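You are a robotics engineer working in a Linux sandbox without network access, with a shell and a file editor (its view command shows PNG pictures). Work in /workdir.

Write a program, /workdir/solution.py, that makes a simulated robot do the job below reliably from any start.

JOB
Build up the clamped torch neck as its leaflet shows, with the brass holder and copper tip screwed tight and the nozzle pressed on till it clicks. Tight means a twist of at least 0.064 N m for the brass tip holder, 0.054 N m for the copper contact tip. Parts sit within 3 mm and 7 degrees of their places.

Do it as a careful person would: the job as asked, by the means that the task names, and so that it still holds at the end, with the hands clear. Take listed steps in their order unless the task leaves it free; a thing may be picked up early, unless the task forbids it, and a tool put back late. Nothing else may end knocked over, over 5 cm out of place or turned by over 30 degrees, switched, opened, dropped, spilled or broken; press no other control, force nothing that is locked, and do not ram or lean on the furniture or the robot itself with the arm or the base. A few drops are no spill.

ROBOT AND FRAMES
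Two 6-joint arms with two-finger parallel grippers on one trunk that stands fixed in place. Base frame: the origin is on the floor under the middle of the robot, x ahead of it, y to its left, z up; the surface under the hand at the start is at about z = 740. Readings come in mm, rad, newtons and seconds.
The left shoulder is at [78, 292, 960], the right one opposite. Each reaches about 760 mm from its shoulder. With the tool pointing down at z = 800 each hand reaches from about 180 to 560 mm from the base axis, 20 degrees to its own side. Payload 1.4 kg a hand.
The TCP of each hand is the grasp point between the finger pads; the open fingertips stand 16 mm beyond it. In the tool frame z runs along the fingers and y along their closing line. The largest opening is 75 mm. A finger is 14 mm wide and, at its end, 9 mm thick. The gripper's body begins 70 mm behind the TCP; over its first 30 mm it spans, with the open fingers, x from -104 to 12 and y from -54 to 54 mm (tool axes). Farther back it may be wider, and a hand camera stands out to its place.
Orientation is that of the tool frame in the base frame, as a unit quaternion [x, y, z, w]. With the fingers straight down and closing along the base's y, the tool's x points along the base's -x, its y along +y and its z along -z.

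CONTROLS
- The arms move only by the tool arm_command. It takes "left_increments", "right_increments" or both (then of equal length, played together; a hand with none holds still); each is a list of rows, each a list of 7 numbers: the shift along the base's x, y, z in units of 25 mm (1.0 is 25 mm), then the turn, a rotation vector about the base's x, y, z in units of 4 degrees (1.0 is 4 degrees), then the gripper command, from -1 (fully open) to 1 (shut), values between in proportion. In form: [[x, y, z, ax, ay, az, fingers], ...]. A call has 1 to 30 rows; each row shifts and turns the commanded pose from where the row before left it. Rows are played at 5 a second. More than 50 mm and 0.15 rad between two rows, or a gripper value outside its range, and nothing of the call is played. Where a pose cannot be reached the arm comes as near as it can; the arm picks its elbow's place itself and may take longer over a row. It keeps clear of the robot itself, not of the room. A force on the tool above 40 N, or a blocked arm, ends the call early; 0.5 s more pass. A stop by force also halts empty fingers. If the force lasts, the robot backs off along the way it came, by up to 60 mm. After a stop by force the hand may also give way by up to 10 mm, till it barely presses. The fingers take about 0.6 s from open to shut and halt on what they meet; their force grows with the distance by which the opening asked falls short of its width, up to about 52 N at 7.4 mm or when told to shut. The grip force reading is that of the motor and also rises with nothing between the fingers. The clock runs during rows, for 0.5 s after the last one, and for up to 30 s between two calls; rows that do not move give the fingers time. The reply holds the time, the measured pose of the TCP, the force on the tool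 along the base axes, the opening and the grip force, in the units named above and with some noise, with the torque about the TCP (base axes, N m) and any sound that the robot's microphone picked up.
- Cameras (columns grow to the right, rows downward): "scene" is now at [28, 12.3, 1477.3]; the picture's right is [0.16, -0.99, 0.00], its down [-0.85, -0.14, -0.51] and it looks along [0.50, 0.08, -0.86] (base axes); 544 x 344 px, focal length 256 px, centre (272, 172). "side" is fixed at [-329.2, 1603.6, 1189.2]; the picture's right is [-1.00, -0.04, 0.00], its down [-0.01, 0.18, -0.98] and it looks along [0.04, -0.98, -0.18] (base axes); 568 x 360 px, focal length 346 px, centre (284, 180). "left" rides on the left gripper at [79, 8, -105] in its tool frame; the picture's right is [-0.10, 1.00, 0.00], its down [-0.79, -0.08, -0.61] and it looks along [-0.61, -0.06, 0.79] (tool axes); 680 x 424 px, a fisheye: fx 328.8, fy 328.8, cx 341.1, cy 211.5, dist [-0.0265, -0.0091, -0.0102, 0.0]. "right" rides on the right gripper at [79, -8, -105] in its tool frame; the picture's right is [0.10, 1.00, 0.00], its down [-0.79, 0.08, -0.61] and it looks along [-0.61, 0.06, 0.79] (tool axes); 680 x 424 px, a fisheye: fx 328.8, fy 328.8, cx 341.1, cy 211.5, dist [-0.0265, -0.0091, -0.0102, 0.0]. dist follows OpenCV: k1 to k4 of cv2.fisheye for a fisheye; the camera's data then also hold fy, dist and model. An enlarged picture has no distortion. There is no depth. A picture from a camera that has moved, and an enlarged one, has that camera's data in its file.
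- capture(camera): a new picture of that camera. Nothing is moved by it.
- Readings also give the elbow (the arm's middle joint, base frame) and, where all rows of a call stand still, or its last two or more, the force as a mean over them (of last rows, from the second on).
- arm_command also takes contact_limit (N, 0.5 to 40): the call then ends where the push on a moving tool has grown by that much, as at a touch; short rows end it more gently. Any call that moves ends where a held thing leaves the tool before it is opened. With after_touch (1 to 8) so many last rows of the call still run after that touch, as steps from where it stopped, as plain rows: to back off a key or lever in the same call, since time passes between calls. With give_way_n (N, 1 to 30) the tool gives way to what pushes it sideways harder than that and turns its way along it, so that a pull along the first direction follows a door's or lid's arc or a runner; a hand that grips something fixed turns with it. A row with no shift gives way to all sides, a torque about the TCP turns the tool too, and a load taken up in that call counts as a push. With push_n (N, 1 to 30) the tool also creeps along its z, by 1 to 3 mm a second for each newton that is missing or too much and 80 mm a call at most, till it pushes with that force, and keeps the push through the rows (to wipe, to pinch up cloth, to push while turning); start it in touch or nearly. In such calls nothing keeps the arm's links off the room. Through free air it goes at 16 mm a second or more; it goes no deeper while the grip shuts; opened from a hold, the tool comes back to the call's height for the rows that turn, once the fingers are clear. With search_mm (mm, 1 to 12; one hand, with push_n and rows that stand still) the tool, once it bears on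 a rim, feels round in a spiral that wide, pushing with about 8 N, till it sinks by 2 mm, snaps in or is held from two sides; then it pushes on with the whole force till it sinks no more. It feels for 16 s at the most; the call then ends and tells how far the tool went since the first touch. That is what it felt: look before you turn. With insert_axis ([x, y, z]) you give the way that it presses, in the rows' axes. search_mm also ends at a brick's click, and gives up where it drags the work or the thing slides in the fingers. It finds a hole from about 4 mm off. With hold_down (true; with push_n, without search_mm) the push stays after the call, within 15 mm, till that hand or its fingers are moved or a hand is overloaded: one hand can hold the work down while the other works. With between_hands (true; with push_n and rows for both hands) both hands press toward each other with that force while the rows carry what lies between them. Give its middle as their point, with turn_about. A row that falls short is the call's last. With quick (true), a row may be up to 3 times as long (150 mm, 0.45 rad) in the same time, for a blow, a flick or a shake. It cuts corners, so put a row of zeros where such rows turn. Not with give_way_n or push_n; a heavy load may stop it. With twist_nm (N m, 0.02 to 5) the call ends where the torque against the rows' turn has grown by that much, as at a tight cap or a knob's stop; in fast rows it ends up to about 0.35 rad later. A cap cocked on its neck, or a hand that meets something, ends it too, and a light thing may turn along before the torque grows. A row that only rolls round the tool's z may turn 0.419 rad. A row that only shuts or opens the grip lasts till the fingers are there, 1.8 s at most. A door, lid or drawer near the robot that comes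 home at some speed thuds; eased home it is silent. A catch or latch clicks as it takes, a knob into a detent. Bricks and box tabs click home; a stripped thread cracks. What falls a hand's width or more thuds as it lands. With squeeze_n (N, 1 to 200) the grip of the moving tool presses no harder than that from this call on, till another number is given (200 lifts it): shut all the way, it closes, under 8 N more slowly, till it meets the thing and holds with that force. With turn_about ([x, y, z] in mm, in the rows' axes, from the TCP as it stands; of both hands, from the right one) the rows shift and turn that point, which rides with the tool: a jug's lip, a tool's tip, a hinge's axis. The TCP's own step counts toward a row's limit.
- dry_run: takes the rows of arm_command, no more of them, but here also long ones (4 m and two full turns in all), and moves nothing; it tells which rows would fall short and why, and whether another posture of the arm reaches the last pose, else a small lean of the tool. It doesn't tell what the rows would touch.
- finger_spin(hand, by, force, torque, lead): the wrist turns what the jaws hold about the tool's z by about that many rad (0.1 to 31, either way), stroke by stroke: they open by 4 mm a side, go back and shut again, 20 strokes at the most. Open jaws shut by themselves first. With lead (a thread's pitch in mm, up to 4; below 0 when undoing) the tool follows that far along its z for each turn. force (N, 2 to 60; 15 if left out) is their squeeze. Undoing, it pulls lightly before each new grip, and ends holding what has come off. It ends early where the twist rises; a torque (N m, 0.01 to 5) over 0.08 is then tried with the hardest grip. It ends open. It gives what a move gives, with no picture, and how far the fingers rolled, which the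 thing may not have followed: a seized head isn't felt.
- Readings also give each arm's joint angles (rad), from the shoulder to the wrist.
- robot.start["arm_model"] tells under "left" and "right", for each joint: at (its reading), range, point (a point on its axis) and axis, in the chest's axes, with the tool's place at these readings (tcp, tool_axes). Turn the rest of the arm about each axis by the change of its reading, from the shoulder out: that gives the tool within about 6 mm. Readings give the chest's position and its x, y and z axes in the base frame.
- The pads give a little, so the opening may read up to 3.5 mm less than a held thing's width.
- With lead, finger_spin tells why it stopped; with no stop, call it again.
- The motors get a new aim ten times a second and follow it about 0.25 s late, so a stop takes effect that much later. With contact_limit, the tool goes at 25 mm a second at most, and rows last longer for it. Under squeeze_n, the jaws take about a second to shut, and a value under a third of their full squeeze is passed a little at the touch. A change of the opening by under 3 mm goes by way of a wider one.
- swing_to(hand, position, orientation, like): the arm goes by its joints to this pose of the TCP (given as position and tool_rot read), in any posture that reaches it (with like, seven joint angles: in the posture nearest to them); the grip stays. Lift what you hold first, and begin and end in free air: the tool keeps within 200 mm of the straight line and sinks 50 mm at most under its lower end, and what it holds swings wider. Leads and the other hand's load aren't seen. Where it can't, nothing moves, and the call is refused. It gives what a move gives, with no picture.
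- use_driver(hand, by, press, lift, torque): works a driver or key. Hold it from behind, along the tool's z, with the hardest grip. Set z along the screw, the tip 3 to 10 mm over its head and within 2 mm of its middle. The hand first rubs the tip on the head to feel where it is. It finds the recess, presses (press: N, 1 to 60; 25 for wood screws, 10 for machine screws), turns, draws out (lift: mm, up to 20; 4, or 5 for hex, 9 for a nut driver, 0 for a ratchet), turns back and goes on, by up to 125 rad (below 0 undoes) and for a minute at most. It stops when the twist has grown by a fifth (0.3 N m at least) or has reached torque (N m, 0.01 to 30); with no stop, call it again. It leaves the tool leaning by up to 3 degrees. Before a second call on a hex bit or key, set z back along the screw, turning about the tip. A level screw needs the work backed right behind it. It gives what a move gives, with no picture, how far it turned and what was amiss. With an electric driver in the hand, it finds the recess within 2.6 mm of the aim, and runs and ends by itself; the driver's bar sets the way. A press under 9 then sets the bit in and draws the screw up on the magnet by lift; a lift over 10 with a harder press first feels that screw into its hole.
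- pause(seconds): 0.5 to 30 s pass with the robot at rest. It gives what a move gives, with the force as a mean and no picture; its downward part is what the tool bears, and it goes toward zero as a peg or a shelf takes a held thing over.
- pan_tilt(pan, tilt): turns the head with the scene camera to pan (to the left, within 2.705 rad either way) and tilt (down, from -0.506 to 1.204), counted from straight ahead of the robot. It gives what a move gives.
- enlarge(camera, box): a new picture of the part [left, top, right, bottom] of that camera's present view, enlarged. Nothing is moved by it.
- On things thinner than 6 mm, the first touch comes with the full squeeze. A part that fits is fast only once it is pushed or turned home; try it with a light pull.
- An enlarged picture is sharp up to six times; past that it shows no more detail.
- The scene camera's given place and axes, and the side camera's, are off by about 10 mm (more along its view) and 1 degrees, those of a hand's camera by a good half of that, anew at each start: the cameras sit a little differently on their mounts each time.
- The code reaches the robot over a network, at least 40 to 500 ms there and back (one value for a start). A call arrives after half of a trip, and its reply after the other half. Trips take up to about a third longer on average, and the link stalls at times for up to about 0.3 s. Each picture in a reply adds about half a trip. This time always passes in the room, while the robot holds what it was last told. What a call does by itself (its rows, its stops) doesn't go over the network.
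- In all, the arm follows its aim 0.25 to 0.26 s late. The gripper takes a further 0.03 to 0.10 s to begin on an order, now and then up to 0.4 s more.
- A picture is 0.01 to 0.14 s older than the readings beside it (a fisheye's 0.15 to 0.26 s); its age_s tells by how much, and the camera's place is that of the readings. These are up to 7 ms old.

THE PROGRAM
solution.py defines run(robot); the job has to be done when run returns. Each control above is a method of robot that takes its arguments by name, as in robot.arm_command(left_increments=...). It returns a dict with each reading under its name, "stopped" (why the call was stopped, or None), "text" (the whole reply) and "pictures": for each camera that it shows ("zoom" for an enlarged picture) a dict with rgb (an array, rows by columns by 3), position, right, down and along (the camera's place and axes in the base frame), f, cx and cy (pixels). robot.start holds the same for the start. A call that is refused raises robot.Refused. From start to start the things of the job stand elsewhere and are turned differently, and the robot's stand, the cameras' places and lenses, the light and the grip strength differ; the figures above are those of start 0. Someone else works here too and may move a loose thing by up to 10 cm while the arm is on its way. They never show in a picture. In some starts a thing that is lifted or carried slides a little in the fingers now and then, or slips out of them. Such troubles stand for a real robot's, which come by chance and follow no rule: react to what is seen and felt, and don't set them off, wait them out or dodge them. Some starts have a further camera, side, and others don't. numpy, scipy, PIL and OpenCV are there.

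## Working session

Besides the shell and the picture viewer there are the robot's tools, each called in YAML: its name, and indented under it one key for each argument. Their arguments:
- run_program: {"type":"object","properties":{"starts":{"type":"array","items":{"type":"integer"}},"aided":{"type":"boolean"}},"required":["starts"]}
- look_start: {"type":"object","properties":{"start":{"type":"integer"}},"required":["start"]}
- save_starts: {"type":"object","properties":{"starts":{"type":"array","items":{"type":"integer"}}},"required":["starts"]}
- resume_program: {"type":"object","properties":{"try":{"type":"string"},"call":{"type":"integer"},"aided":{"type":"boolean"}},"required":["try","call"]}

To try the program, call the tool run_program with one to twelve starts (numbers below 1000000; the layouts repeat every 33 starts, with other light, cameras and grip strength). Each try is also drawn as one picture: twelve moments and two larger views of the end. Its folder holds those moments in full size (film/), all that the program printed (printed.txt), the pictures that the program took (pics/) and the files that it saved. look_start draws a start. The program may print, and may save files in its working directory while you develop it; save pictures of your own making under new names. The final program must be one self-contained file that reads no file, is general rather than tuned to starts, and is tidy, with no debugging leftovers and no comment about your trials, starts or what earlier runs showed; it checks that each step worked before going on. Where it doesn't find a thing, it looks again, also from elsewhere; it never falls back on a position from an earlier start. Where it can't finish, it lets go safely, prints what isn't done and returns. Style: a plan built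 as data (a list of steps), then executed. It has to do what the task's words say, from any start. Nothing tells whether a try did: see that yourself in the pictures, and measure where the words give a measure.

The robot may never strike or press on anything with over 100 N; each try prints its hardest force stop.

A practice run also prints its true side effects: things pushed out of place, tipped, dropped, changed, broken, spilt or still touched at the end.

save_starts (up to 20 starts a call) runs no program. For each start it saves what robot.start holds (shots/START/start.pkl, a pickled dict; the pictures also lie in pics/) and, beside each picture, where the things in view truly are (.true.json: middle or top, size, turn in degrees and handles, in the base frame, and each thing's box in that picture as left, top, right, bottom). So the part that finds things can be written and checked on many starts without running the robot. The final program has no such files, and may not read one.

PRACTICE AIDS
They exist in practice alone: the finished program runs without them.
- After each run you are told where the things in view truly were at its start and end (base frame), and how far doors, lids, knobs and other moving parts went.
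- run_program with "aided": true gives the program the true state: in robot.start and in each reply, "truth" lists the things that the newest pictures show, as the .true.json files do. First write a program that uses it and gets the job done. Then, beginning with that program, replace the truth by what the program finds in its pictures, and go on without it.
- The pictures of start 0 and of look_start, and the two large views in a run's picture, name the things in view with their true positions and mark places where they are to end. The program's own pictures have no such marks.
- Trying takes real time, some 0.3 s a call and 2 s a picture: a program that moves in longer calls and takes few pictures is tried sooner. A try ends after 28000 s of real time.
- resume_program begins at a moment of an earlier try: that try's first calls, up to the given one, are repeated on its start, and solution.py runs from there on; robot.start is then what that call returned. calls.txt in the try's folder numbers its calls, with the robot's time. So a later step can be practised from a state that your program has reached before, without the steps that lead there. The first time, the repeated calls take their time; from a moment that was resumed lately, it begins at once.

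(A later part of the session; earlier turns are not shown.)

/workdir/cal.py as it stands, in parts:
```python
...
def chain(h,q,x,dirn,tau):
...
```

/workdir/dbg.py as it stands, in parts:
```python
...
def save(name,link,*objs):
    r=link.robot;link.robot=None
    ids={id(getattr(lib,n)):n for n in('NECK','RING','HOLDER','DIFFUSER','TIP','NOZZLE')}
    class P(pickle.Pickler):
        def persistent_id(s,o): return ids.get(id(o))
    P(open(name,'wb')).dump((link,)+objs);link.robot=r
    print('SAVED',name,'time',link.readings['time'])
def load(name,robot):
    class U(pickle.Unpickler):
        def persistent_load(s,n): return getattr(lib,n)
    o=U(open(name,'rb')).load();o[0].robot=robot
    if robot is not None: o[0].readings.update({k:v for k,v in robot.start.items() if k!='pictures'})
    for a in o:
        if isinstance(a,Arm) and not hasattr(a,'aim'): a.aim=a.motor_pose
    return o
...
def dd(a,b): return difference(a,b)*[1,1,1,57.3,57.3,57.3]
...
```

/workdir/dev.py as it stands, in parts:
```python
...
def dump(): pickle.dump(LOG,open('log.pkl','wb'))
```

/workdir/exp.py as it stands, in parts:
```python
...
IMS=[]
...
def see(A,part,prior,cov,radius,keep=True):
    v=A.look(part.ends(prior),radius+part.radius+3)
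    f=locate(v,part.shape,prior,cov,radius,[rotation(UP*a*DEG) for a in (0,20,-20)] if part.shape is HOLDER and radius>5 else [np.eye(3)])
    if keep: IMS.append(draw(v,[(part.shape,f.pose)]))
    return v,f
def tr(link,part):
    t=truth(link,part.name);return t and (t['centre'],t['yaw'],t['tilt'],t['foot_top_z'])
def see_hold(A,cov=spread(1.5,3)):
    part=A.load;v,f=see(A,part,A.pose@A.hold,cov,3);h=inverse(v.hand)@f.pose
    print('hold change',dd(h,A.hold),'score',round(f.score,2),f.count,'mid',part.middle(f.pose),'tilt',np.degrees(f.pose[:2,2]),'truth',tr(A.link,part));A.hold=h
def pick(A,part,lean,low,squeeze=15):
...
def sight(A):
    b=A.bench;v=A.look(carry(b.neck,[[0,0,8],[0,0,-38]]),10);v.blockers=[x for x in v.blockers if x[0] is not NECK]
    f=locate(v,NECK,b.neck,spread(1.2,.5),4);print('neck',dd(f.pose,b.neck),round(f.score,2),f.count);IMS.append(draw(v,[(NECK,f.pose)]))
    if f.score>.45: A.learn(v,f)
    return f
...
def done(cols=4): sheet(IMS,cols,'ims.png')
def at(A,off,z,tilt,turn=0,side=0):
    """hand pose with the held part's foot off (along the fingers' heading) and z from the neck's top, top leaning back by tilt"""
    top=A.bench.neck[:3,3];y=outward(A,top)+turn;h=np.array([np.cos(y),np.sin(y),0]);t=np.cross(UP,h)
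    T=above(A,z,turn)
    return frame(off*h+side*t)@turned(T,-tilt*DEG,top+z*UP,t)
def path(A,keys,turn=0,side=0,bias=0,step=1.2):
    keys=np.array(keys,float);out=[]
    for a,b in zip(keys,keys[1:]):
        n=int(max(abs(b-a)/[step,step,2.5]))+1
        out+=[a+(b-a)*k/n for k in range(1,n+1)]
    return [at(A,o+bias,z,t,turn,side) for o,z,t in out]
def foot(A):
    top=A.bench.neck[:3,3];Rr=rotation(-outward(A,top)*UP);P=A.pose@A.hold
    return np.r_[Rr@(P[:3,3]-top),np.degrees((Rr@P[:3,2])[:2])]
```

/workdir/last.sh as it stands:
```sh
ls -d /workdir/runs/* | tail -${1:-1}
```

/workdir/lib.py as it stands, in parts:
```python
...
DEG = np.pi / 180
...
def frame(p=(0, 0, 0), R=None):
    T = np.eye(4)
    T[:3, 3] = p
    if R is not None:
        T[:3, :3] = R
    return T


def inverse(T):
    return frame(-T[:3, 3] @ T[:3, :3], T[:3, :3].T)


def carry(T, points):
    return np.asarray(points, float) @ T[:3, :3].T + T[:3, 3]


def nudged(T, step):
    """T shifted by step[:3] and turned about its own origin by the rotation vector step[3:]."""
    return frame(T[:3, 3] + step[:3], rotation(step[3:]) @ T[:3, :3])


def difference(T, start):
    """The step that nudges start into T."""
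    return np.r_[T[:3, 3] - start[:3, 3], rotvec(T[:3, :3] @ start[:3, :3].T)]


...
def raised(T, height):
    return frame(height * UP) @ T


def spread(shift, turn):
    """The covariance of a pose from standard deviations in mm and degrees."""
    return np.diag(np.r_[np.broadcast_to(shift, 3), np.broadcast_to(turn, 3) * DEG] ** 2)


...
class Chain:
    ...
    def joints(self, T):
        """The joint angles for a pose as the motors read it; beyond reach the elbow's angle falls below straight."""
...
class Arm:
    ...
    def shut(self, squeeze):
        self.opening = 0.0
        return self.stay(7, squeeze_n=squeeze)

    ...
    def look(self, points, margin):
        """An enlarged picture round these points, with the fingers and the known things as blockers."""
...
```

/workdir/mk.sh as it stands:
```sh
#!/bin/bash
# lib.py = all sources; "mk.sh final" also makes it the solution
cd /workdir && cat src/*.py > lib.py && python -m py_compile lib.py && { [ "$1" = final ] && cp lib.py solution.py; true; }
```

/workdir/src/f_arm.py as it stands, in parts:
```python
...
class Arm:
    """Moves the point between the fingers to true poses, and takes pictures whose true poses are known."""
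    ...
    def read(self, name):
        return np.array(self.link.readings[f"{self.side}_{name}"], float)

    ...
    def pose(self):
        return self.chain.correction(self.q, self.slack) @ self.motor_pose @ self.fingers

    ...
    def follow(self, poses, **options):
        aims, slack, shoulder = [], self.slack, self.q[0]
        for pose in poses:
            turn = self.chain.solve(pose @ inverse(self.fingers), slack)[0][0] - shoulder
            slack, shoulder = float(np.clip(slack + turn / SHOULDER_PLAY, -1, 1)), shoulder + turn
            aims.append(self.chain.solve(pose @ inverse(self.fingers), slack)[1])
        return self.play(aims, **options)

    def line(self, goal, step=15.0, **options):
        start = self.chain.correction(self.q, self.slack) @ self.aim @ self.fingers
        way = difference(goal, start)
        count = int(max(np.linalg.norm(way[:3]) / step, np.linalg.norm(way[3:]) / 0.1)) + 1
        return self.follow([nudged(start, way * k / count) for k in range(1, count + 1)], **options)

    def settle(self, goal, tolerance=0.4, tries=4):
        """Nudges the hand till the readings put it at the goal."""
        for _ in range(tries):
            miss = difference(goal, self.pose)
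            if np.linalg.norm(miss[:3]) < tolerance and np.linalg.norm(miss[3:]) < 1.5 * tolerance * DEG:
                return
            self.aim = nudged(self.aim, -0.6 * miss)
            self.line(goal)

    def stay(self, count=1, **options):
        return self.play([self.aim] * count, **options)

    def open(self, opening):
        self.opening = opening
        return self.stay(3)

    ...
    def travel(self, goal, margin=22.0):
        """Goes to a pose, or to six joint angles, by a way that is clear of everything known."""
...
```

```bash
cd /workdir; head -26 runs/017_start0/printed.txt | cut -c1-220
```

```text
sight [ -0.97  -4.44 -18.7   -2.69   3.7    1.96] 0.96 780
sight [ 3.46  2.57  0.45  0.14 -0.37  0.05] 0.91 753
sight [-2.11  2.65  2.48  0.42 -0.04 -0.05] 0.95 441
sight [ 2.13  0.54  3.01  0.01 -0.29  0.03] 0.91 439
sight [-1.13 -0.52  0.28 -0.16 -0.39  0.07] 0.88 442
sight [ 0.79  0.48  0.52  0.25 -0.19 -0.03] 0.88 442
sight [ 2.08  1.26  0.57  0.52 -0.15 -0.09] 0.84 441
0.8693318809009002 [-1.39  3.89  7.01  0.06  0.13 -0.  ]
SAVED s1.pkl time 47.8
grasp (np.float64(7.419730371230367), np.float64(0.4157052810778864)) [405.02  93.31 757.56] z[36.63 -3.85] yaw 174.0
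seen [1.34 0.54 1.2  0.2  0.17 0.  ] 0.9414758269720102
grasp (np.float64(8.615740748461258), np.float64(0.4105277212254923)) [406.36  93.85 758.75] z[36.63 -3.85] yaw 174.0
seen [ 0.87  1.6   1.83  0.28  0.08 -0.  ] 0.870751432857393
miss [-1.44 -1.67  0.64 -0.16  0.14  0.19]
miss [-0.83 -0.43  0.02 -0.4   0.16 -0.04]
gap 27.9 14.2 [0.3 1.4 1.1] [ 2.32  3.35  0.7   0.65 -0.72  0.01]
hold change [ 2.36 -0.67 -0.76  0.66  0.65 -0.7 ] score 0.83 320 mid [410.74  98.77 748.99] tilt [-0.1  -0.23] truth ([409.0, 96.0, 746.0], -137.0, 0, [740.0, 752.0])
hold change [ 0.44 -0.1  -0.62 -0.09  0.14 -0.08] score 0.94 324 mid [412.27 101.64 767.08] tilt [-0.22 -0.87] truth ([411.0, 99.0, 763.0], -137.0, 1, [757.0, 769.0])
neck [ 0.82 -0.39 -0.72  0.03 -0.07  0.  ] 0.82 438
hold change [ 0.2  -0.03 -0.28 -0.09  0.06 -0.14] score 0.96 324 mid [556.89 -21.   911.97] tilt [-6.79 -4.67] truth ([556.0, -22.0, 911.0], -102.0, 8, [902.0, 920.0])
neck [-0.11  0.79  1.18  0.22 -0.25 -0.  ] 0.88 429
hold change [-0.09  0.03  0.15 -0.15 -0.01 -0.15] score 0.95 323 mid [555.04 -23.24 901.7 ] tilt [-12.67  -8.01] truth ([554.0, -25.0, 900.0], -101.0, 15, [889.0, 911.0])
SAVED s2.pkl time 77.5
0 0 [  0.74   1.81   6.16 -15.14  -0.79] [ 1.13  1.32 -9.62 -2.97 -0.55] IN [-0.1 -1.7  1.1] None
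hold change [ 0.14  0.02 -0.15 -0.15  1.59  0.09] score 0.87 323 mid [555.03 -23.01 892.34] tilt [-11.26  -7.35] truth ([554.0, -25.0, 891.0], -102.0, 14, [880.0, 902.0])
1.5 0 [  1.85   1.32   2.93 -14.62  -0.89] [ 8.13  1.85 -2.18 -4.41 -0.58]  [-8.8 -5.1  5.1] None
```

View /workdir/runs/017_start0/ims.png

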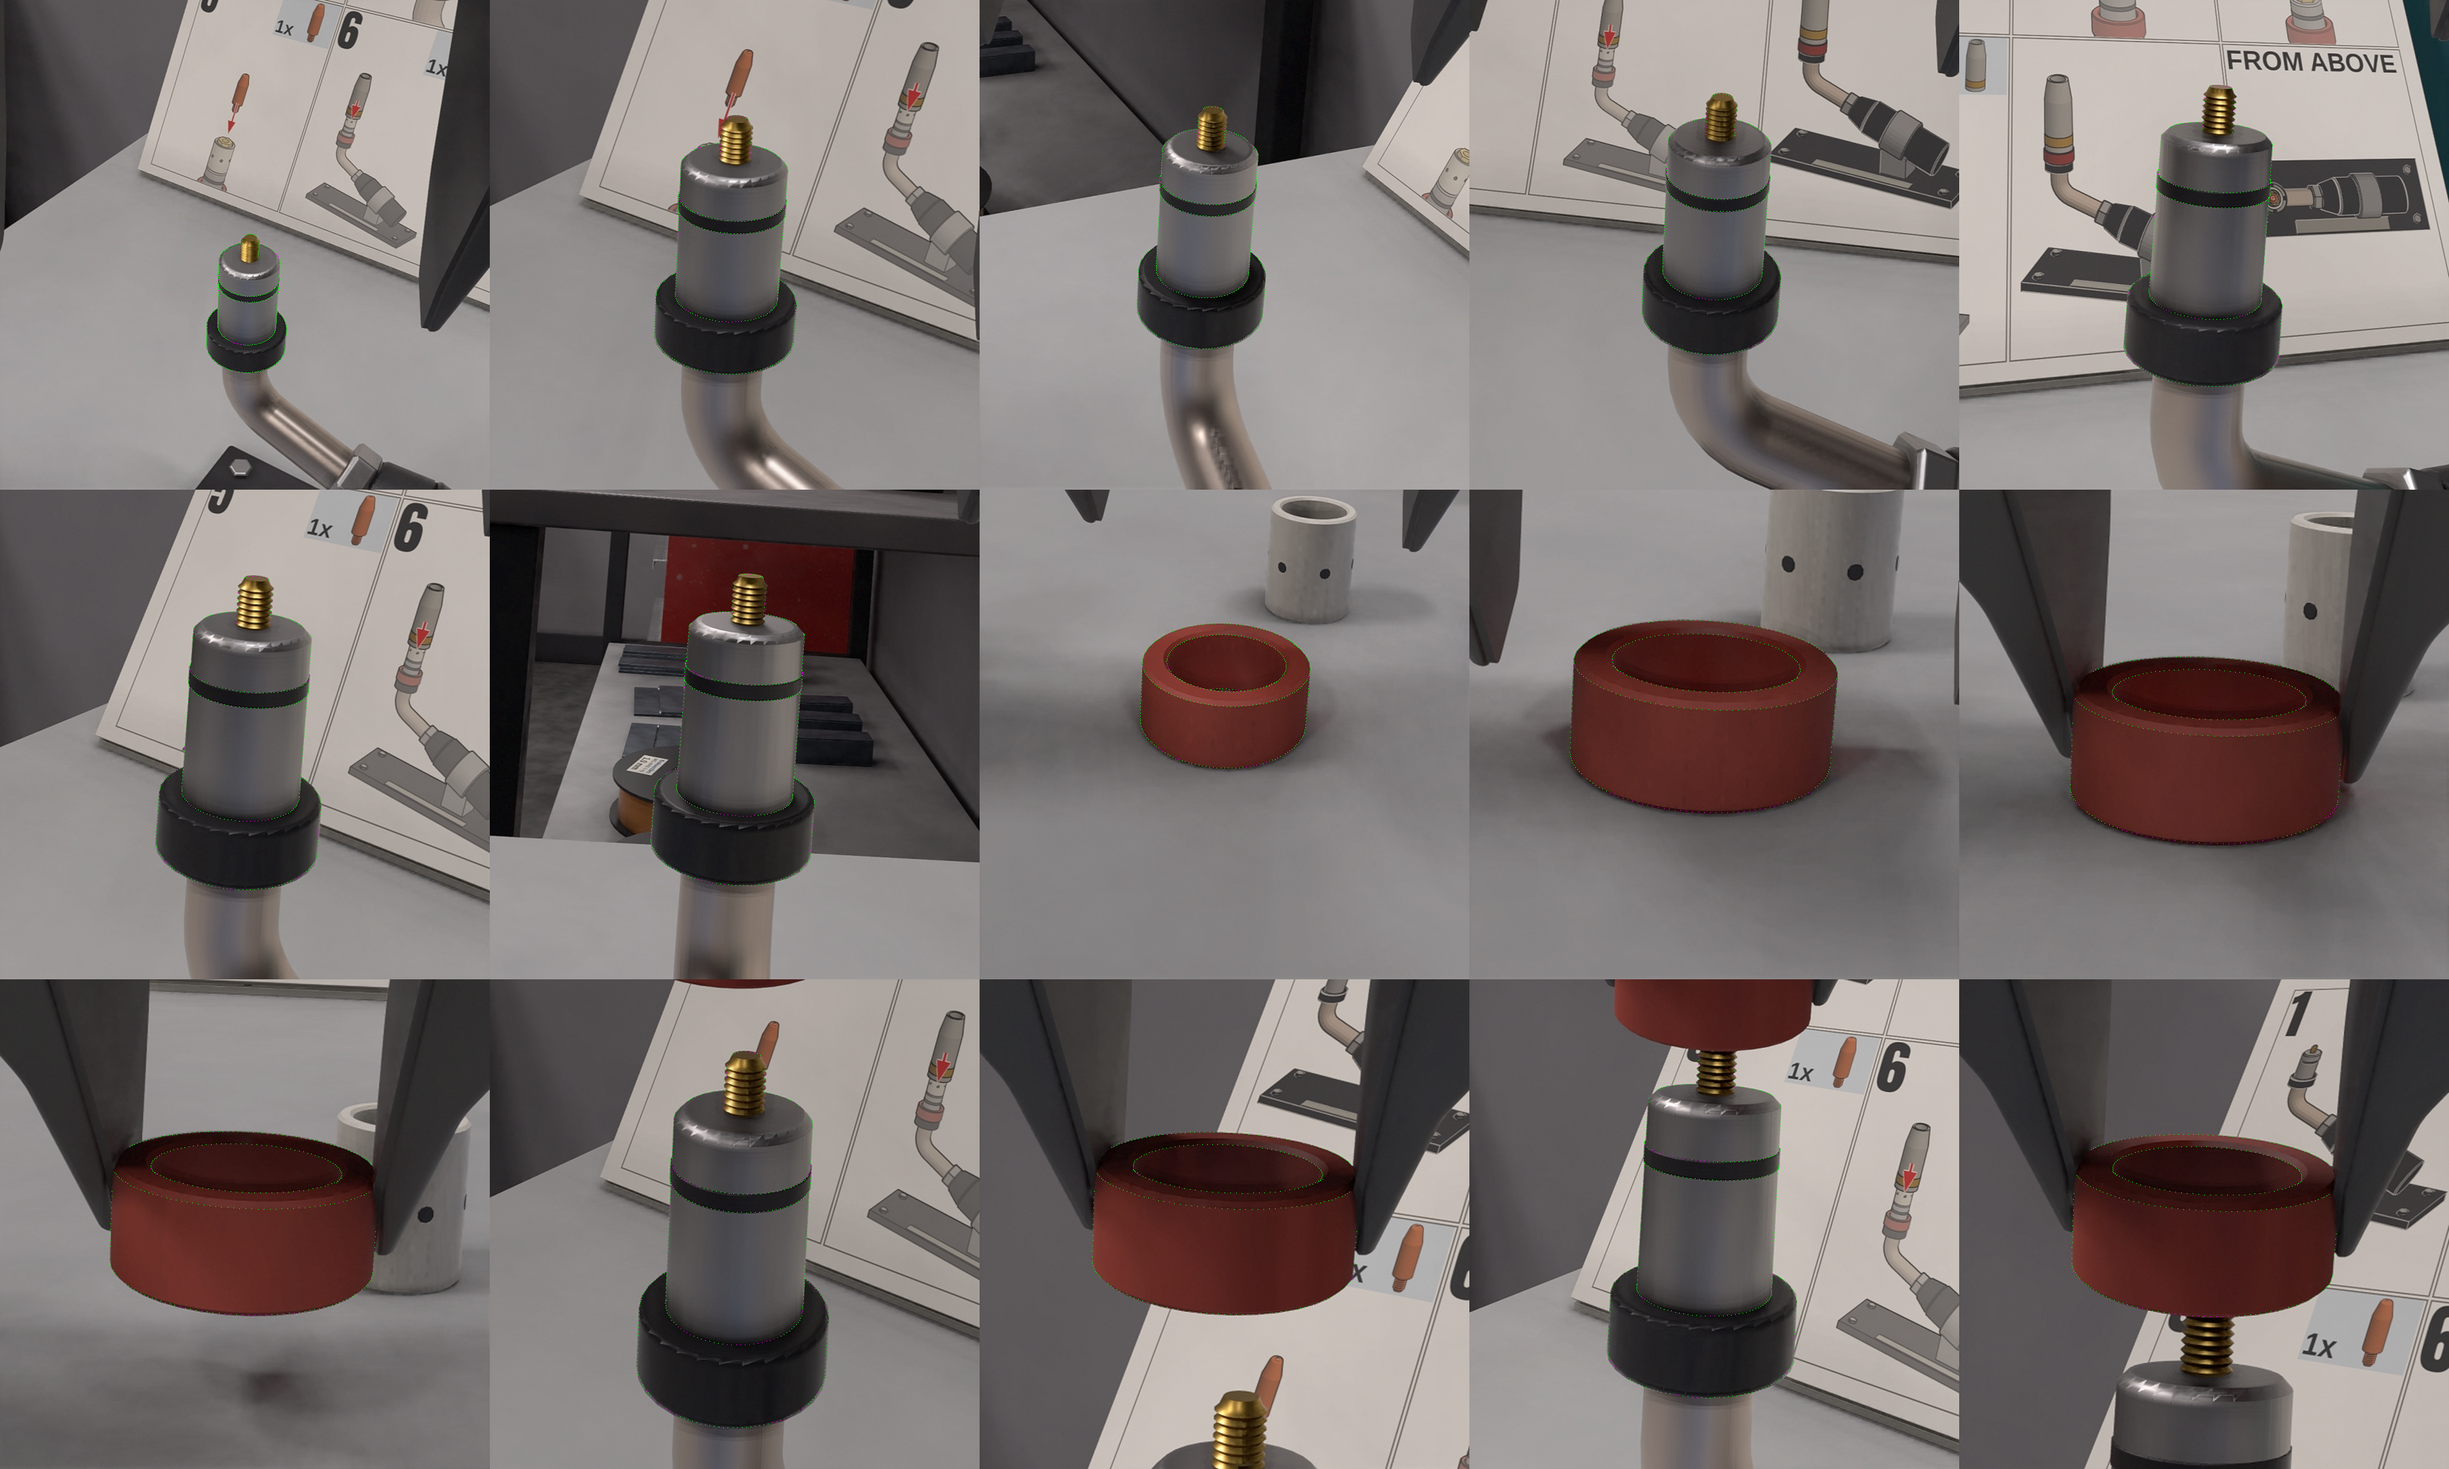

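```bash
cd /workdir; python - <<'EOF'
import re
s=open('src/f_arm.py').read()
old=s[s.index("    def settle("):s.index("    def stay(")]
new='''    def settle(self, goal, tolerance=0.6, tries=4):
        """Nudges the hand till the readings put it at the goal."""
        asked = goal
        for _ in range(tries):
            miss = difference(goal, self.pose)
            if np.linalg.norm(miss[:3]) < tolerance:
                return
            asked = nudged(asked, 0.4 * miss)
            self.line(asked)

'''
open('src/f_arm.py','w').write(s.replace(old,new))
EOF
./mk.sh; grep -n . runs/017_start0/calls.txt | sed -n '26,36p' | cut -c1-120
cat > solution.py <<'EOF'
import sys; sys.path.insert(0,'/workdir')
from exp import *
LAG=[]
def run(robot):
  try:
    link,bench,A,B=load('/workdir/runs/017_start0/s1.pkl',robot)
    play=Arm.play
    def spy(s,aims,**o):
        q0=s.q;r=play(s,aims,**o);LAG.append((difference(s.motor_pose,s.aim),s.q-s.chain.joints(s.aim),s.q,q0,s.chain.joints(aims[-min(3,len(aims))])));return r
    Arm.play=spy
    ring=bench.parts[0]
    pick(A,ring,40*DEG,0.8,60)
    A.travel(at(A,0,22,8));sight(A);see_hold(A)
    A.line(at(A,-2,14,15));sight(A);see_hold(A)
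    save('s2.pkl',link,bench,A,B)
    keys=[(-2,6,15),(-2,-1,15),(.3,-2.5,15),(1,-4,14),(.8,-6,7),(.4,-8,3)]
    for bias,side in [(0,0),(1.5,0),(-1.5,0),(0,1),(0,-1),(0,2),(0,-2),(-3,0),(3,0),(0,0)]:
        A.line(at(A,-2+bias,6,15,0,side),3);a=foot(A)
        A.follow(path(A,keys,0,side,bias));b=foot(A)
        print(bias,side,a,b,'IN' if b[2]<-5 else '',A.read('force'),link.readings['stopped'])
        A.follow(path(A,[keys[-1],(0,3,3),keys[0]],0,side,bias))
        v,f=see(A,ring,A.pose@A.hold,spread(3,8),3,False);h=inverse(v.hand)@f.pose;print('   ',dd(h,A.hold),round(f.score,2));A.hold=h
  finally: done(5);pickle.dump(LAG,open('lag.pkl','wb'))
EOF
```

```text
26:26 45.1 s enlarge
27:27 47.8 s arm_command
28:28 48.0 s enlarge
29:29 49.1 s dry_run
30:30 54.5 s arm_command
31:31 54.7 s enlarge
32:32 57.3 s arm_command
33:33 57.4 s enlarge
34:34 59.3 s arm_command
35:35 60.2 s arm_command
36:36 61.0 s arm_command
```

resume_program:
  try: "runs/017_start0"
  call: 28
  aided: true

```text
start 0: the program ran to its end; ended at 170 s after 59 calls; force stops 0; side effects: th ring is still touched; picture: runs/018_start0/film.png
truly, at the start (base frame, mm): insulator ring middle [408.0, 93.0, 746.0], turned -136.0 degrees; gas diffuser middle [459.0, 75.0, 752.0], turned -45.0 degrees; brass tip holder middle [443.0, -22.0, 765.0], turned -133.0 degrees; copper contact tip middle [357.0, -93.0, 757.0], turned 73.0 degrees; conical nozzle middle [393.0, 172.0, 778.0], turned 147.0 degrees; yellow control lead middle [407.0, -370.0, 745.0]; blue peg board middle [421.0, -129.0, 753.0], turned -94.0 degrees; yellow plug middle [523.0, -340.0, 749.0], turned -90.0 degrees; black power lead middle [408.0, -505.0, 746.0]; yellow plug middle [523.0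, -400.0, 749.0], turned -90.0 degrees; black plug middle [523.0, -475.0, 751.0], turned -90.0 degrees; black plug middle [523.0, -535.0, 751.0], turned -90.0 degrees
truly, at the end (base frame, mm): insulator ring middle [554.0, -26.0, 891.0], turned -104.0 degrees; gas diffuser middle [459.0, 75.0, 752.0], turned -45.0 degrees; brass tip holder middle [443.0, -22.0, 765.0], turned -133.0 degrees; copper contact tip middle [357.0, -93.0, 757.0], turned 73.0 degrees; conical nozzle middle [393.0, 172.0, 778.0], turned 147.0 degrees; blue peg board middle [421.0, -129.0, 753.0], turned -94.0 degrees; leaflet middle [849.0, -36.0, 873.0], turned -92.0 degrees; yellow plug middle [523.0, -340.0, 749.0], turned -90.0 degrees; yellow plug middle [523.0, -400.0, 749.0], turned -90.0 degrees; yellow control lead middle [407.0, -370.0, 745.0]
0.07] z[36.63 -3.85] yaw 174.0
seen [-0.18  0.46  0.59  0.28  0.08 -0.02] 0.8749409707500965
miss [-1.33 -1.05  0.06 -0.22  0.16  0.06]
miss [-0.25 -0.18  0.46 -0.09  0.03  0.23]
gap 27.2 52.6 [-1.  -1.5  1.5] [ 0.7   0.47  0.55  0.03 -0.01 -0.11]
hold change [ 0.83 -0.25 -0.37 -0.04  0.08 -0.06] score 0.81 310 mid [409.67  95.97 749.13] tilt [ 0.   -0.17] truth ([409.0, 93.0, 746.0], -136.0, 0, [740.0, 752.0])
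hold change [ 0.28 -0.04 -0.42 -0.06  0.07 -0.1 ] score 0.93 313 mid [409.3   95.5  768.13] tilt [0.17 0.01] truth ([409.0, 93.0, 764.0], -136.0, 0, [758.0, 770.0])
neck [ 0.42  0.9  -0.65  0.12  0.01 -0.  ] 0.85 439
hold change [ 0.11  0.06 -0.19  0.03  0.01  0.01] score 0.95 312 mid [555.28 -23.68 912.82] tilt [-6.93 -3.83] truth ([554.0, -25.0, 912.0], -101.0, 8, [903.0, 920.0])
neck [ 1.13 -0.47  0.92  0.16 -0.31 -0.  ] 0.86 430
hold change [-0.07  0.01  0.11 -0.03 -0.02 -0.01] score 0.94 314 mid [553.91 -25.39 902.69] tilt [-12.73  -7.07] truth ([552.0, -26.0, 901.0], -100.0, 15, [890.0, 912.0])
SAVED s2.pkl time 74.0
0 0 [ -2.24  -1.23   7.39 -14.74   0.11] [-0.08  0.43 -7.37 -3.32 -0.07] IN [-6.5 -4.3 -0.8] None
    [-0.07 -0.    0.12  0.01 -0.02 -0.08] 0.9
1.5 0 [ -1.3    0.39   6.94 -15.02   0.05] [ 0.75  0.67 -7.81 -3.04 -0.16] IN [-3.8 -1.7  0.1] None
    [ 0.    0.    0.03  0.03  0.02 -0.01] 0.89
-1.5 0 [ -3.9   -0.77   4.54 -14.67  -0.01] [-0.51  0.61 -7.09 -3.46  0.05] IN [-7.2 -4.2 -0.7] None
    [ 0.01 -0.01  0.01 -0.01  0.   -0.05] 0.9
0 1 [ -1.89   1.4    5.72 -14.76   0.02] [ 0.37  1.24 -8.08 -3.29  0.13] IN [-3.8 -2.1 -1.3] None
    [-0.01 -0.01  0.27 -0.1  -2.67 -0.02] 0.9
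0 -1 [ -1.55  -0.15   6.22 -14.98  -0.17] [ 0.18  0.25 -7.86 -3.19 -0.19] IN [-7.4 -3.7 -0.6] None
    [ 0.01  0.02  0.01 -0.07  0.01 -0.01] 0.92
0 2 [ -1.8    2.25   5.53 -14.93  -0.07] [-0.06  1.79 -8.79 -3.18  0.03] IN [-3.3 -2.2  0. ] None
    [-0.02 -0.01  0.05 -0.02 -0.   -0.04] 0.92
0 -2 [ -1.31  -0.63   4.59 -14.8   -0.05] [ 0.47 -1.   -8.5  -3.2  -0.32] IN [-2.6 -2.2 -0.3] None
    [ 0.04  0.   -0.03 -0.05  0.02 -0.09] 0.94
-3 0 [ -4.64  -0.33   3.29 -14.63  -0.15] [-0.39  0.31 -7.77 -3.61 -0.07] IN [ 2.6  0.5 -1.2] None
    [-0.01  0.01  0.03 -0.02  0.   -0.02] 0.91
3 0 [  1.84  -1.06   5.69 -14.91   0.05] [ 1.44 -0.45 -2.68 -2.78  0.12]  [-11.9  -4.9   9. ] None
    [ 0.11  0.01 -0.15 -0.1   1.31 -0.03] 0.9
0 0 [ -1.34  -0.15   2.93 -14.55  -0.03] [ 0.69  0.79 -9.01 -3.    0.04] IN [-7.3 -4.2 -0.6] None
    [ 0.09 -0.01 -0.12 -0.09  0.03 -0.09] 0.9
```

```bash
cd /workdir; python - <<'EOF'
from dbg import *
L=pickle.load(open('runs/018_start0/lag.pkl','rb'))
for k,(d,dq,q,q0,q1) in enumerate(L):
    if k<12 or k%3==0: print(k,d[:3],np.degrees(dq),np.sign(np.round(np.degrees(q-q1),1)).astype(int))
print(np.mean([np.degrees(l[1]) for l in L[:9]],0)); print(np.degrees(L[10][2]))
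EOF
tail -5 runs/018_start0/calls.txt; grep -n "74.0" runs/018_start0/calls.txt
```

```text
0 [-0.71 -0.48  0.84] [ 0.06 -0.39  0.54 -0.31 -0.06 -0.19] [ 1  1  1 -1  1  1]
1 [-1.67 -0.79  0.74] [ 0.07 -0.35  0.52 -0.12 -0.03  0.01] [ 1  1  1 -1  0  0]
2 [-1.33 -1.13  0.16] [ 0.07 -0.23  0.24  0.12 -0.06 -0.06] [ 1  1  1 -1  0  0]
3 [-0.92 -0.95  0.6 ] [ 0.06 -0.2   0.36  0.07 -0.06 -0.07] [ 1 -1  1  1 -1 -1]
4 [-0.81 -0.91  0.73] [ 0.02 -0.21  0.33 -0.04 -0.07 -0.33] [ 0 -1  1  0 -1 -1]
5 [-0.01 -0.11  0.83] [ 0.02  0.02 -0.13  0.31  0.16  0.07] [ 0  0 -1  1  1  1]
6 [-0.63  0.1  -1.55] [ 0.05  0.22 -0.13  0.02  0.15  0.01] [ 0 -1 -1  1  1  0]
7 [-0.87  0.38  0.17] [ 0.1  -0.11  0.09  0.16  0.18  0.15] [ 1  1  1 -1  1  1]
8 [-0.23  0.71 -0.68] [ 0.16  0.21 -0.33  0.34  0.25  0.01] [ 1 -1  1 -1  1  1]
9 [-0.38  0.25  1.4 ] [ 0.1  -0.09 -0.22  0.61  0.2   0.03] [ 1  1  1 -1  1  0]
10 [-0.5  -0.28  0.51] [-0.06 -0.38  0.69 -0.54  0.06  0.08] [ 0  1 -1  1  1  0]
11 [-1.12 -0.08 -0.8 ] [ 0.01 -0.03  0.06  0.27 -0.15  0.03] [-1 -1  1 -1 -1  1]
12 [-0.92 -0.05  0.87] [ 0.03 -0.32  0.44 -0.36  0.03  0.  ] [ 0 -1  1 -1  0  0]
15 [-0.88  0.85 -1.4 ] [ 0.17  0.14  0.02  0.03 -0.04 -0.01] [ 1 -1  1 -1 -1  0]
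18 [-0.1   0.37 -0.23] [ 0.09  0.01 -0.11  0.01  0.11  0.02] [ 1  0 -1  0  1  0]
21 [-0.01  0.92  0.14] [ 0.01  0.04  0.07 -0.13 -0.04  0.12] [ 0  0  1 -1  0  1]
24 [ 0.04  0.29 -0.49] [ 0.02  0.01  0.14 -0.32 -0.03  0.21] [ 1  0  1 -1  1  1]
27 [-0.04  1.5  -1.39] [ 0.12  0.4  -0.24 -0.06  0.37  0.33] [-1  1 -1  0  1  1]
30 [ 0.51 -0.11 -2.66] [-0.12  0.42 -0.12 -0.05 -0.2   0.06] [ 1  1  1 -1 -1  1]
33 [ 0.57  0.8  -0.35] [ 0.08  0.18 -0.   -0.22  0.18  0.06] [ 1  1 -1  1  1  1]
36 [ 0.07  1.31 -2.97] [ 0.1   0.5  -0.33  0.07  0.02  0.07] [ 1 -1  1 -1  0  1]
[ 0.07 -0.12  0.17  0.06  0.05 -0.04]
[28.19 43.72 72.71 24.18 89.38 -2.52]
83 160.7 s enlarge
84 162.2 s arm_command
85 166.0 s arm_command
86 169.8 s arm_command
87 169.9 s enlarge
45:45 74.0 s arm_command
```

```bash
cd /workdir
sed -n 44,49p runs/018_start0/calls.txt
cat > solution.py <<'EOF'
import sys; sys.path.insert(0,'/workdir')
from exp import *
def run(robot):
  try:
    link,bench,A,B=load('/workdir/runs/018_start0/s2.pkl',robot)
    ring,holder=bench.parts[:2]
    keys=[(-3,6,15),(-3,-1,15),(-.7,-2.5,15),(.5,-4,14),(.5,-6,7),(.4,-8,3),(0,-14,0)]
    A.line(at(A,*keys[0]),3);A.follow(path(A,keys));print(foot(A))
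    A.line(at(A,0,-27.5,0),3);print(foot(A),A.read('force'))
    A.open(45);ring.pose=raised(bench.neck,-28.1);ring.mounted=True;A.load=None
    A.line(A.pose@frame([0,0,-30]));
    v,f=see(A,ring,ring.pose,spread(1.5,2),3);print('ring',dd(f.pose,ring.pose),f.score,tr(link,ring));sight(A)
    pick(A,holder,45*DEG,9,60)
    A.travel(at(A,0,25,0,30*DEG));sight(A);see_hold(A)
    A.line(at(A,-1,13,10,30*DEG));sight(A);see_hold(A)
    save('s3.pkl',link,bench,A,B)
    keys=[(-1,13,10),(-1,7.5,10),(.3,6.3,8),(0,5.5,0)]
    A.follow(path(A,keys,30*DEG));print(foot(A),A.read('force'))
    for z in (4,2,0):
        A.line(at(A,0,z,0,30*DEG),1);print(z,foot(A),A.read('force'),link.readings['stopped']);see_hold(A)
  finally: done(5)
EOF
```

```text
44 72.2 s enlarge
45 74.0 s arm_command
46 74.1 s enlarge
47 75.2 s enlarge
48 77.3 s arm_command
49 81.1 s arm_command
```

resume_program:
  try: "runs/018_start0"
  call: 47
  aided: true

```text
start 0: the program ran to its end; ended at 120 s after 32 calls; force stops 0; side effects: th holder is still touched; picture: runs/019_start0/film.png
truly, at the start (base frame, mm): insulator ring middle [408.0, 93.0, 746.0], turned -136.0 degrees; gas diffuser middle [459.0, 75.0, 752.0], turned -45.0 degrees; brass tip holder middle [443.0, -22.0, 765.0], turned -133.0 degrees; copper contact tip middle [357.0, -93.0, 757.0], turned 73.0 degrees; conical nozzle middle [393.0, 172.0, 778.0], turned 147.0 degrees; yellow control lead middle [407.0, -370.0, 745.0]; blue peg board middle [421.0, -129.0, 753.0], turned -94.0 degrees; yellow plug middle [523.0, -340.0, 749.0], turned -90.0 degrees; black power lead middle [408.0, -505.0, 746.0]; yellow plug middle [523.0, -400.0, 749.0], turned -90.0 degrees; black plug middle [523.0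, -475.0, 751.0], turned -90.0 degrees; black plug middle [523.0, -535.0, 751.0], turned -90.0 degrees
truly, at the end (base frame, mm): insulator ring middle [556.0, -25.0, 861.0], turned -101.0 degrees; gas diffuser middle [459.0, 75.0, 752.0], turned -45.0 degrees; brass tip holder middle [556.0, -25.0, 899.0], turned -31.0 degrees; conical nozzle middle [393.0, 172.0, 778.0], turned 147.0 degrees; blue peg board middle [421.0, -129.0, 753.0], turned -94.0 degrees; leaflet middle [849.0, -36.0, 873.0], turned -92.0 degrees; yellow plug middle [523.0, -340.0, 749.0], turned -90.0 degrees; yellow plug middle [523.0, -400.0, 749.0], turned -90.0 degrees; yellow control lead middle [407.0, -370.0, 745.0]
[ -0.54   0.82 -12.    -0.32  -0.05]
[ -0.93   0.29 -26.79   0.33  -0.1 ] [-4.3 -1.5  0.8]
ring [-0.1   0.79  1.46 -0.15  0.22 -0.  ] 0.8266662150293465 ([556.0, -25.0, 861.0], -101.0, 0, [855.0, 867.0])
neck [-0.5   1.08  1.19  0.    0.02 -0.  ] 0.81 322
grasp (np.float64(9.52132034355966), np.float64(0.3690507053047055)) [440.81 -19.95 777.26] z[ 29.63 -27.63] yaw 137.0
seen [-2.57  3.16  0.2   0.09  0.44  1.5 ] 0.8226169964435368
grasp (np.float64(9.178224919979026), np.float64(0.3827225570578531)) [438.18 -16.85 777.46] z[ 30.34 -26.85] yaw 138.5
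seen [ 0.27  1.09  0.16  0.11  0.16 -0.86] 0.7868003079449926
miss [-0.22 -0.55  1.47  0.05 -0.08  0.14]
miss [ 0.05  0.07  0.45  0.05 -0.08  0.14]
gap 11.0 52.3 [-1.6 -2.9  1.3] [-0.46  0.35  0.27  0.2  -0.07 -0.16]
hold change [-0.68 -0.01  0.13 -0.34  0.6  -0.2 ] score 0.64 207 mid [439.85 -17.48 765.71] tilt [ 0.37 -0.66] truth ([443.0, -23.0, 765.0], -133.0, 0, [752.0, 778.0])
hold change [-0.23 -0.03  0.36  0.24 -0.3   0.34] score 0.87 206 mid [440.14 -17.71 784.47] tilt [ 0.22 -0.38] truth ([443.0, -23.0, 783.0], -133.0, 0, [770.0, 796.0])
neck [ 0.67  0.37  1.1   0.01 -0.2   0.  ] 0.86 318
hold change [ 0.22  0.03 -0.24 -0.01  0.2   0.21] score 0.92 207 mid [554.82 -24.49 922.58] tilt [0.48 0.36] truth ([555.0, -24.0, 921.0], -31.0, 0, [908.0, 934.0])
neck [-0.6   0.69  1.01  0.29 -0.09  0.  ] 0.82 321
hold change [-0.06  0.02  0.09 -0.05 -0.34  0.02] score 0.93 207 mid [555.43 -26.71 908.07] tilt [-5.16 -8.54] truth ([555.0, -27.0, 907.0], -31.0, 10, [893.0, 921.0])
SAVED s3.pkl time 110.4
[-1.72 -0.34  5.84  0.22 -0.27] [-3.  -1.8 -0.7]
4 [-1.3   1.02  5.03  0.21 -0.26] [-1.4 -0.7 -0.4] None
hold change [ 0.15  0.04 -0.3  -0.    0.35  0.03] score 0.92 208 mid [555.3  -23.25 901.95] tilt [0.5  0.12] truth ([556.0, -25.0, 900.0], -32.0, 0, [887.0, 913.0])
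2 [-1.86  0.78  3.59  0.49  0.1 ] [ 0.  -0.8  4.1] None
hold change [-0.09 -0.08  0.21  0.22 -0.07 -0.06] score 0.93 208 mid [555.32 -22.94 900.45] tilt [0.22 0.31] truth ([556.0, -25.0, 899.0], -32.0, 0, [886.0, 912.0])
0 [-1.77  0.17  3.12  0.33  0.24] [ 0.8 -0.8  5.7] None
hold change [ 0.   -0.    0.   -0.05  0.02  0.01] score 0.85 207 mid [555.46 -23.8  900.11] tilt [0.18 0.23] truth ([556.0, -25.0, 899.0], -31.0, 0, [886.0, 912.0])
```

```bash
cd /workdir; d=$(./last.sh); head -14 $d/printed.txt | cut -c1-200; python - <<EOF
from PIL import Image
im=Image.open('$d/ims.png');im.resize((im.width//2,im.height//2),Image.LANCZOS).save('v/a.png')
EOF
```

```text
bash: ./last.sh: Permission denied
head: cannot open '/printed.txt' for reading: No such file or directory
Traceback (most recent call last):
  File "<stdin>", line 2, in <module>
FileNotFoundError: [Errno 2] No such file or directory: '/ims.png'
```

View /workdir/v/a.png

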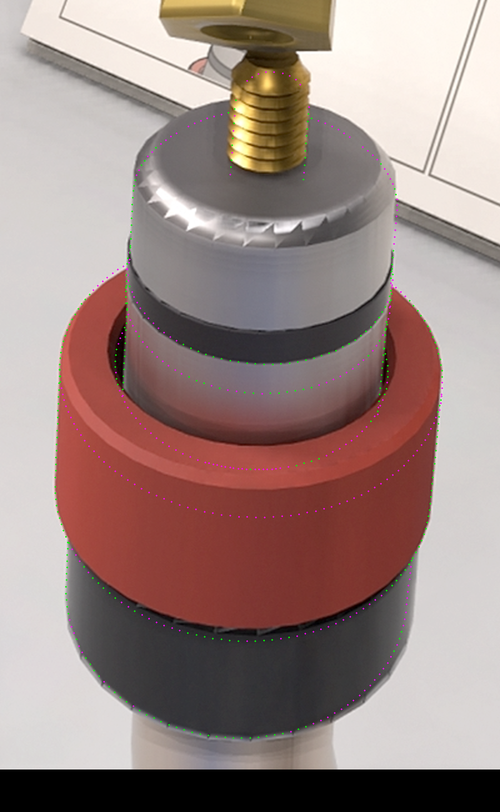

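```bash
cd /workdir; chmod +x last.sh; cat > v.sh <<'EOF'
#!/bin/bash
# shrink ims.png of the last run (or $2) into v/a.png
d=${2:-$(ls -d /workdir/runs/* | tail -1)}
python -c "
from PIL import Image
im=Image.open('$d/ims.png');s=${1:-0.45};im.resize((int(im.width*s),int(im.height*s)),Image.LANCZOS).save('/workdir/v/a.png')"
EOF
chmod +x v.sh; grep -n "110.4" -B1 -A2 runs/019_start0/calls.txt
cat > solution.py <<'EOF'
import sys; sys.path.insert(0,'/workdir')
from exp import *
def extra(link): return [l for l in link.readings['text'].split('\n') if not l.startswith(('time','left','right_','chest','head','right joints','truth'))]
def run(robot):
  try:
    link,bench,A,B=load('/workdir/runs/019_start0/s3.pkl',robot)
    ring,holder=bench.parts[:2]
    keys=[(-1,13,10),(-1,7.5,10),(.3,6.3,8),(0,5.5,0),(0,2,0)]
    A.follow(path(A,keys,30*DEG));print(foot(A),A.read('force'))
    z=3.
    for k in range(22):
        A.follow([at(A,0,z-1.2,0,a*DEG) for a in np.linspace(30,-30,11)[1:]])
        print(k,foot(A)[:3],A.read('force'),A.read('wrist_torque'),A.gap,A.read('grasp_force'),extra(link),end=' ')
        A.open(22);z=max(z-.17,0.5)
        v=A.look(carry(bench.neck,[[0,0,26],[0,0,-10]]),8);print(tr(link,holder),link.readings['time'])
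        if k%3==0: IMS.append(v.rgb[::-1,::-1])
        A.follow([at(A,0,z,0,a*DEG) for a in np.linspace(-30,30,11)[1:]])
        A.shut(15)
  finally: done(4)
EOF
```

```text
69-69 108.8 s enlarge
70:70 110.4 s arm_command
71-71 110.5 s enlarge
72-72 111.4 s enlarge
```

resume_program:
  try: "runs/019_start0"
  call: 72
  aided: true

```text
start 0: the program ran to its end; ended at 336 s after 111 calls; force stops 0; side effects: th holder is still touched; picture: runs/020_start0/film.png
truly, at the start (base frame, mm): insulator ring middle [408.0, 93.0, 746.0], turned -136.0 degrees; gas diffuser middle [459.0, 75.0, 752.0], turned -45.0 degrees; brass tip holder middle [443.0, -22.0, 765.0], turned -133.0 degrees; copper contact tip middle [357.0, -93.0, 757.0], turned 73.0 degrees; conical nozzle middle [393.0, 172.0, 778.0], turned 147.0 degrees; yellow control lead middle [407.0, -370.0, 745.0]; blue peg board middle [421.0, -129.0, 753.0], turned -94.0 degrees; yellow plug middle [523.0, -340.0, 749.0], turned -90.0 degrees; black power lead middle [408.0, -505.0, 746.0]; yellow plug middle [523.0, -400.0, 749.0], turned -90.0 degrees; black plug middle [523.0, -475.0, 751.0], turned -90.0 degrees; black plug middle [523.0, -535.0, 751.0], turned -90.0 degrees
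truly, at the end (base frame, mm): insulator ring middle [556.0, -25.0, 861.0], turned -101.0 degrees; gas diffuser middle [459.0, 75.0, 752.0], turned -45.0 degrees; brass tip holder middle [556.0, -25.0, 896.0], turned -31.0 degrees; conical nozzle middle [393.0, 172.0, 778.0], turned 147.0 degrees; blue peg board middle [421.0, -129.0, 753.0], turned -94.0 degrees; leaflet middle [849.0, -36.0, 873.0], turned -92.0 degrees; yellow plug middle [523.0, -340.0, 749.0], turned -90.0 degrees; yellow plug middle [523.0, -400.0, 749.0], turned -90.0 degrees; yellow control lead middle [407.0, -370.0, 745.0]
5  0.03] 11.9 11.7 [] ([556.0, -25.0, 899.0], 150.0, 0, [886.0, 912.0]) 138.6
3 [-0.63 -0.19  1.08] [-4.3 -3.1 -0.5] [ 0.09 -0.04  0.05] 11.8 12.6 [] ([556.0, -25.0, 899.0], 90.0, 0, [886.0, 912.0]) 148.6
4 [-1.05 -0.33  1.36] [-2.3 -3.   0. ] [0.04 0.   0.08] 11.4 11.6 [] ([556.0, -25.0, 898.0], 30.0, 0, [885.0, 911.0]) 158.5
5 [-0.56 -0.93  1.18] [-8.  -5.3 -0.4] [ 0.07 -0.15  0.05] 11.7 13.0 [] ([556.0, -25.0, 898.0], -30.0, 0, [885.0, 911.0]) 168.6
6 [-0.85  0.1   0.46] [-6.  -4.6 -0.9] [0.07 0.   0.05] 11.6 12.4 [] ([556.0, -25.0, 898.0], -90.0, 0, [885.0, 911.0]) 178.7
7 [-0.7   0.28  0.47] [-4.9 -4.4 -0.4] [ 0.11 -0.03  0.04] 11.6 12.9 [] ([556.0, -25.0, 898.0], -150.0, 0, [885.0, 911.0]) 188.7
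8 [-0.71 -0.03  0.65] [-7.3 -5.4  0.6] [ 0.11 -0.12  0.07] 11.6 13.0 [] ([556.0, -25.0, 898.0], 150.0, 0, [885.0, 911.0]) 198.6
9 [-0.37  0.39  0.27] [-4.  -3.9  0.6] [-0.02  0.06  0.04] 11.4 13.4 [] ([556.0, -25.0, 898.0], 90.0, 0, [885.0, 911.0]) 208.5
10 [-0.39  0.06  0.4 ] [-6.3 -5.3 -1. ] [ 0.07 -0.13  0.06] 11.4 12.8 [] ([556.0, -25.0, 897.0], 30.0, 0, [884.0, 910.0]) 218.5
11 [-0.54 -0.1  -1.11] [-6.9 -5.2 -0.5] [ 0.05 -0.1   0.05] 11.7 11.4 [] ([556.0, -25.0, 897.0], -30.0, 0, [884.0, 910.0]) 228.3
12 [-0.93 -0.01 -0.12] [4.6 3.7 2.8] [-0.05  0.15  0.  ] 11.5 12.6 [] ([556.0, -25.0, 897.0], -90.0, 0, [884.0, 910.0]) 238.3
13 [-0.84  0.4  -0.46] [-7.4 -5.4 -0.2] [0.06 0.03 0.02] 11.5 11.7 [] ([556.0, -25.0, 897.0], -150.0, 0, [884.0, 910.0]) 248.3
14 [-0.73  0.46 -1.33] [-5.6 -5.2 -0.1] [ 0.04 -0.01  0.08] 11.7 12.8 [] ([556.0, -25.0, 897.0], 150.0, 0, [884.0, 910.0]) 258.4
15 [-1.07 -0.12 -1.77] [-5.5 -4.1  0. ] [ 0.05 -0.06  0.09] 11.7 12.4 [] ([556.0, -25.0, 897.0], 90.0, 0, [884.0, 910.0]) 268.4
16 [-0.47  0.29 -1.27] [-3.9 -4.4  0.1] [0.02 0.03 0.07] 11.5 12.7 [] ([556.0, -25.0, 896.0], 30.0, 0, [883.0, 909.0]) 278.5
17 [-0.35  0.04 -0.89] [-6.6 -4.1  0.1] [ 0.06 -0.06  0.12] 11.7 13.7 [] ([556.0, -25.0, 896.0], -28.0, 0, [883.0, 909.0]) 288.2
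18 [-1.09 -0.36 -1.06] [-1.9 -0.7  0.6] [-0.01 -0.02  0.04] 11.3 14.1 [] ([556.0, -25.0, 896.0], -31.0, 0, [883.0, 909.0]) 298.9
19 [ 0.2  -0.09  0.18] [-3.1 -2.2 -0.9] [0.   0.01 0.08] 11.8 14.1 [] ([556.0, -25.0, 896.0], -31.0, 0, [883.0, 909.0]) 309.4
20 [-0.59  0.31 -1.33] [-6.7 -5.8 -0.6] [ 0.07 -0.13  0.05] 11.6 14.8 [] ([556.0, -25.0, 896.0], -31.0, 0, [883.0, 909.0]) 319.6
21 [-0.62  0.32 -0.79] [-3.3 -2.7  0.3] [ 0.   -0.07  0.  ] 11.4 14.4 [] ([556.0, -25.0, 896.0], -31.0, 0, [883.0, 909.0]) 330.0
```

```bash
cd /workdir; d=$(./last.sh); head -12 $d/printed.txt | cut -c1-200; ./v.sh
```

```text
[-1.89  1.12  4.6   0.13 -0.11] [-1.6 -1.4  4.9]
0 [-2.28 -0.29  4.02] [-5.  -3.9  1.5] [0.12 0.06 0.03] 11.1 51.6 [] ([556.0, -25.0, 899.0], -91.0, 0, [886.0, 912.0]) 118.5
1 [-1.25  0.34  1.77] [-5.6 -4.1  0.2] [ 0.04 -0.07  0.06] 11.7 10.3 [] ([556.0, -25.0, 899.0], -150.0, 0, [886.0, 912.0]) 128.3
2 [-0.78  0.1   1.78] [-4.9 -2.5  0. ] [ 0.05 -0.05  0.03] 11.9 11.7 [] ([556.0, -25.0, 899.0], 150.0, 0, [886.0, 912.0]) 138.6
3 [-0.63 -0.19  1.08] [-4.3 -3.1 -0.5] [ 0.09 -0.04  0.05] 11.8 12.6 [] ([556.0, -25.0, 899.0], 90.0, 0, [886.0, 912.0]) 148.6
4 [-1.05 -0.33  1.36] [-2.3 -3.   0. ] [0.04 0.   0.08] 11.4 11.6 [] ([556.0, -25.0, 898.0], 30.0, 0, [885.0, 911.0]) 158.5
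5 [-0.56 -0.93  1.18] [-8.  -5.3 -0.4] [ 0.07 -0.15  0.05] 11.7 13.0 [] ([556.0, -25.0, 898.0], -30.0, 0, [885.0, 911.0]) 168.6
6 [-0.85  0.1   0.46] [-6.  -4.6 -0.9] [0.07 0.   0.05] 11.6 12.4 [] ([556.0, -25.0, 898.0], -90.0, 0, [885.0, 911.0]) 178.7
7 [-0.7   0.28  0.47] [-4.9 -4.4 -0.4] [ 0.11 -0.03  0.04] 11.6 12.9 [] ([556.0, -25.0, 898.0], -150.0, 0, [885.0, 911.0]) 188.7
8 [-0.71 -0.03  0.65] [-7.3 -5.4  0.6] [ 0.11 -0.12  0.07] 11.6 13.0 [] ([556.0, -25.0, 898.0], 150.0, 0, [885.0, 911.0]) 198.6
9 [-0.37  0.39  0.27] [-4.  -3.9  0.6] [-0.02  0.06  0.04] 11.4 13.4 [] ([556.0, -25.0, 898.0], 90.0, 0, [885.0, 911.0]) 208.5
10 [-0.39  0.06  0.4 ] [-6.3 -5.3 -1. ] [ 0.07 -0.13  0.06] 11.4 12.8 [] ([556.0, -25.0, 897.0], 30.0, 0, [884.0, 910.0]) 218.5
```

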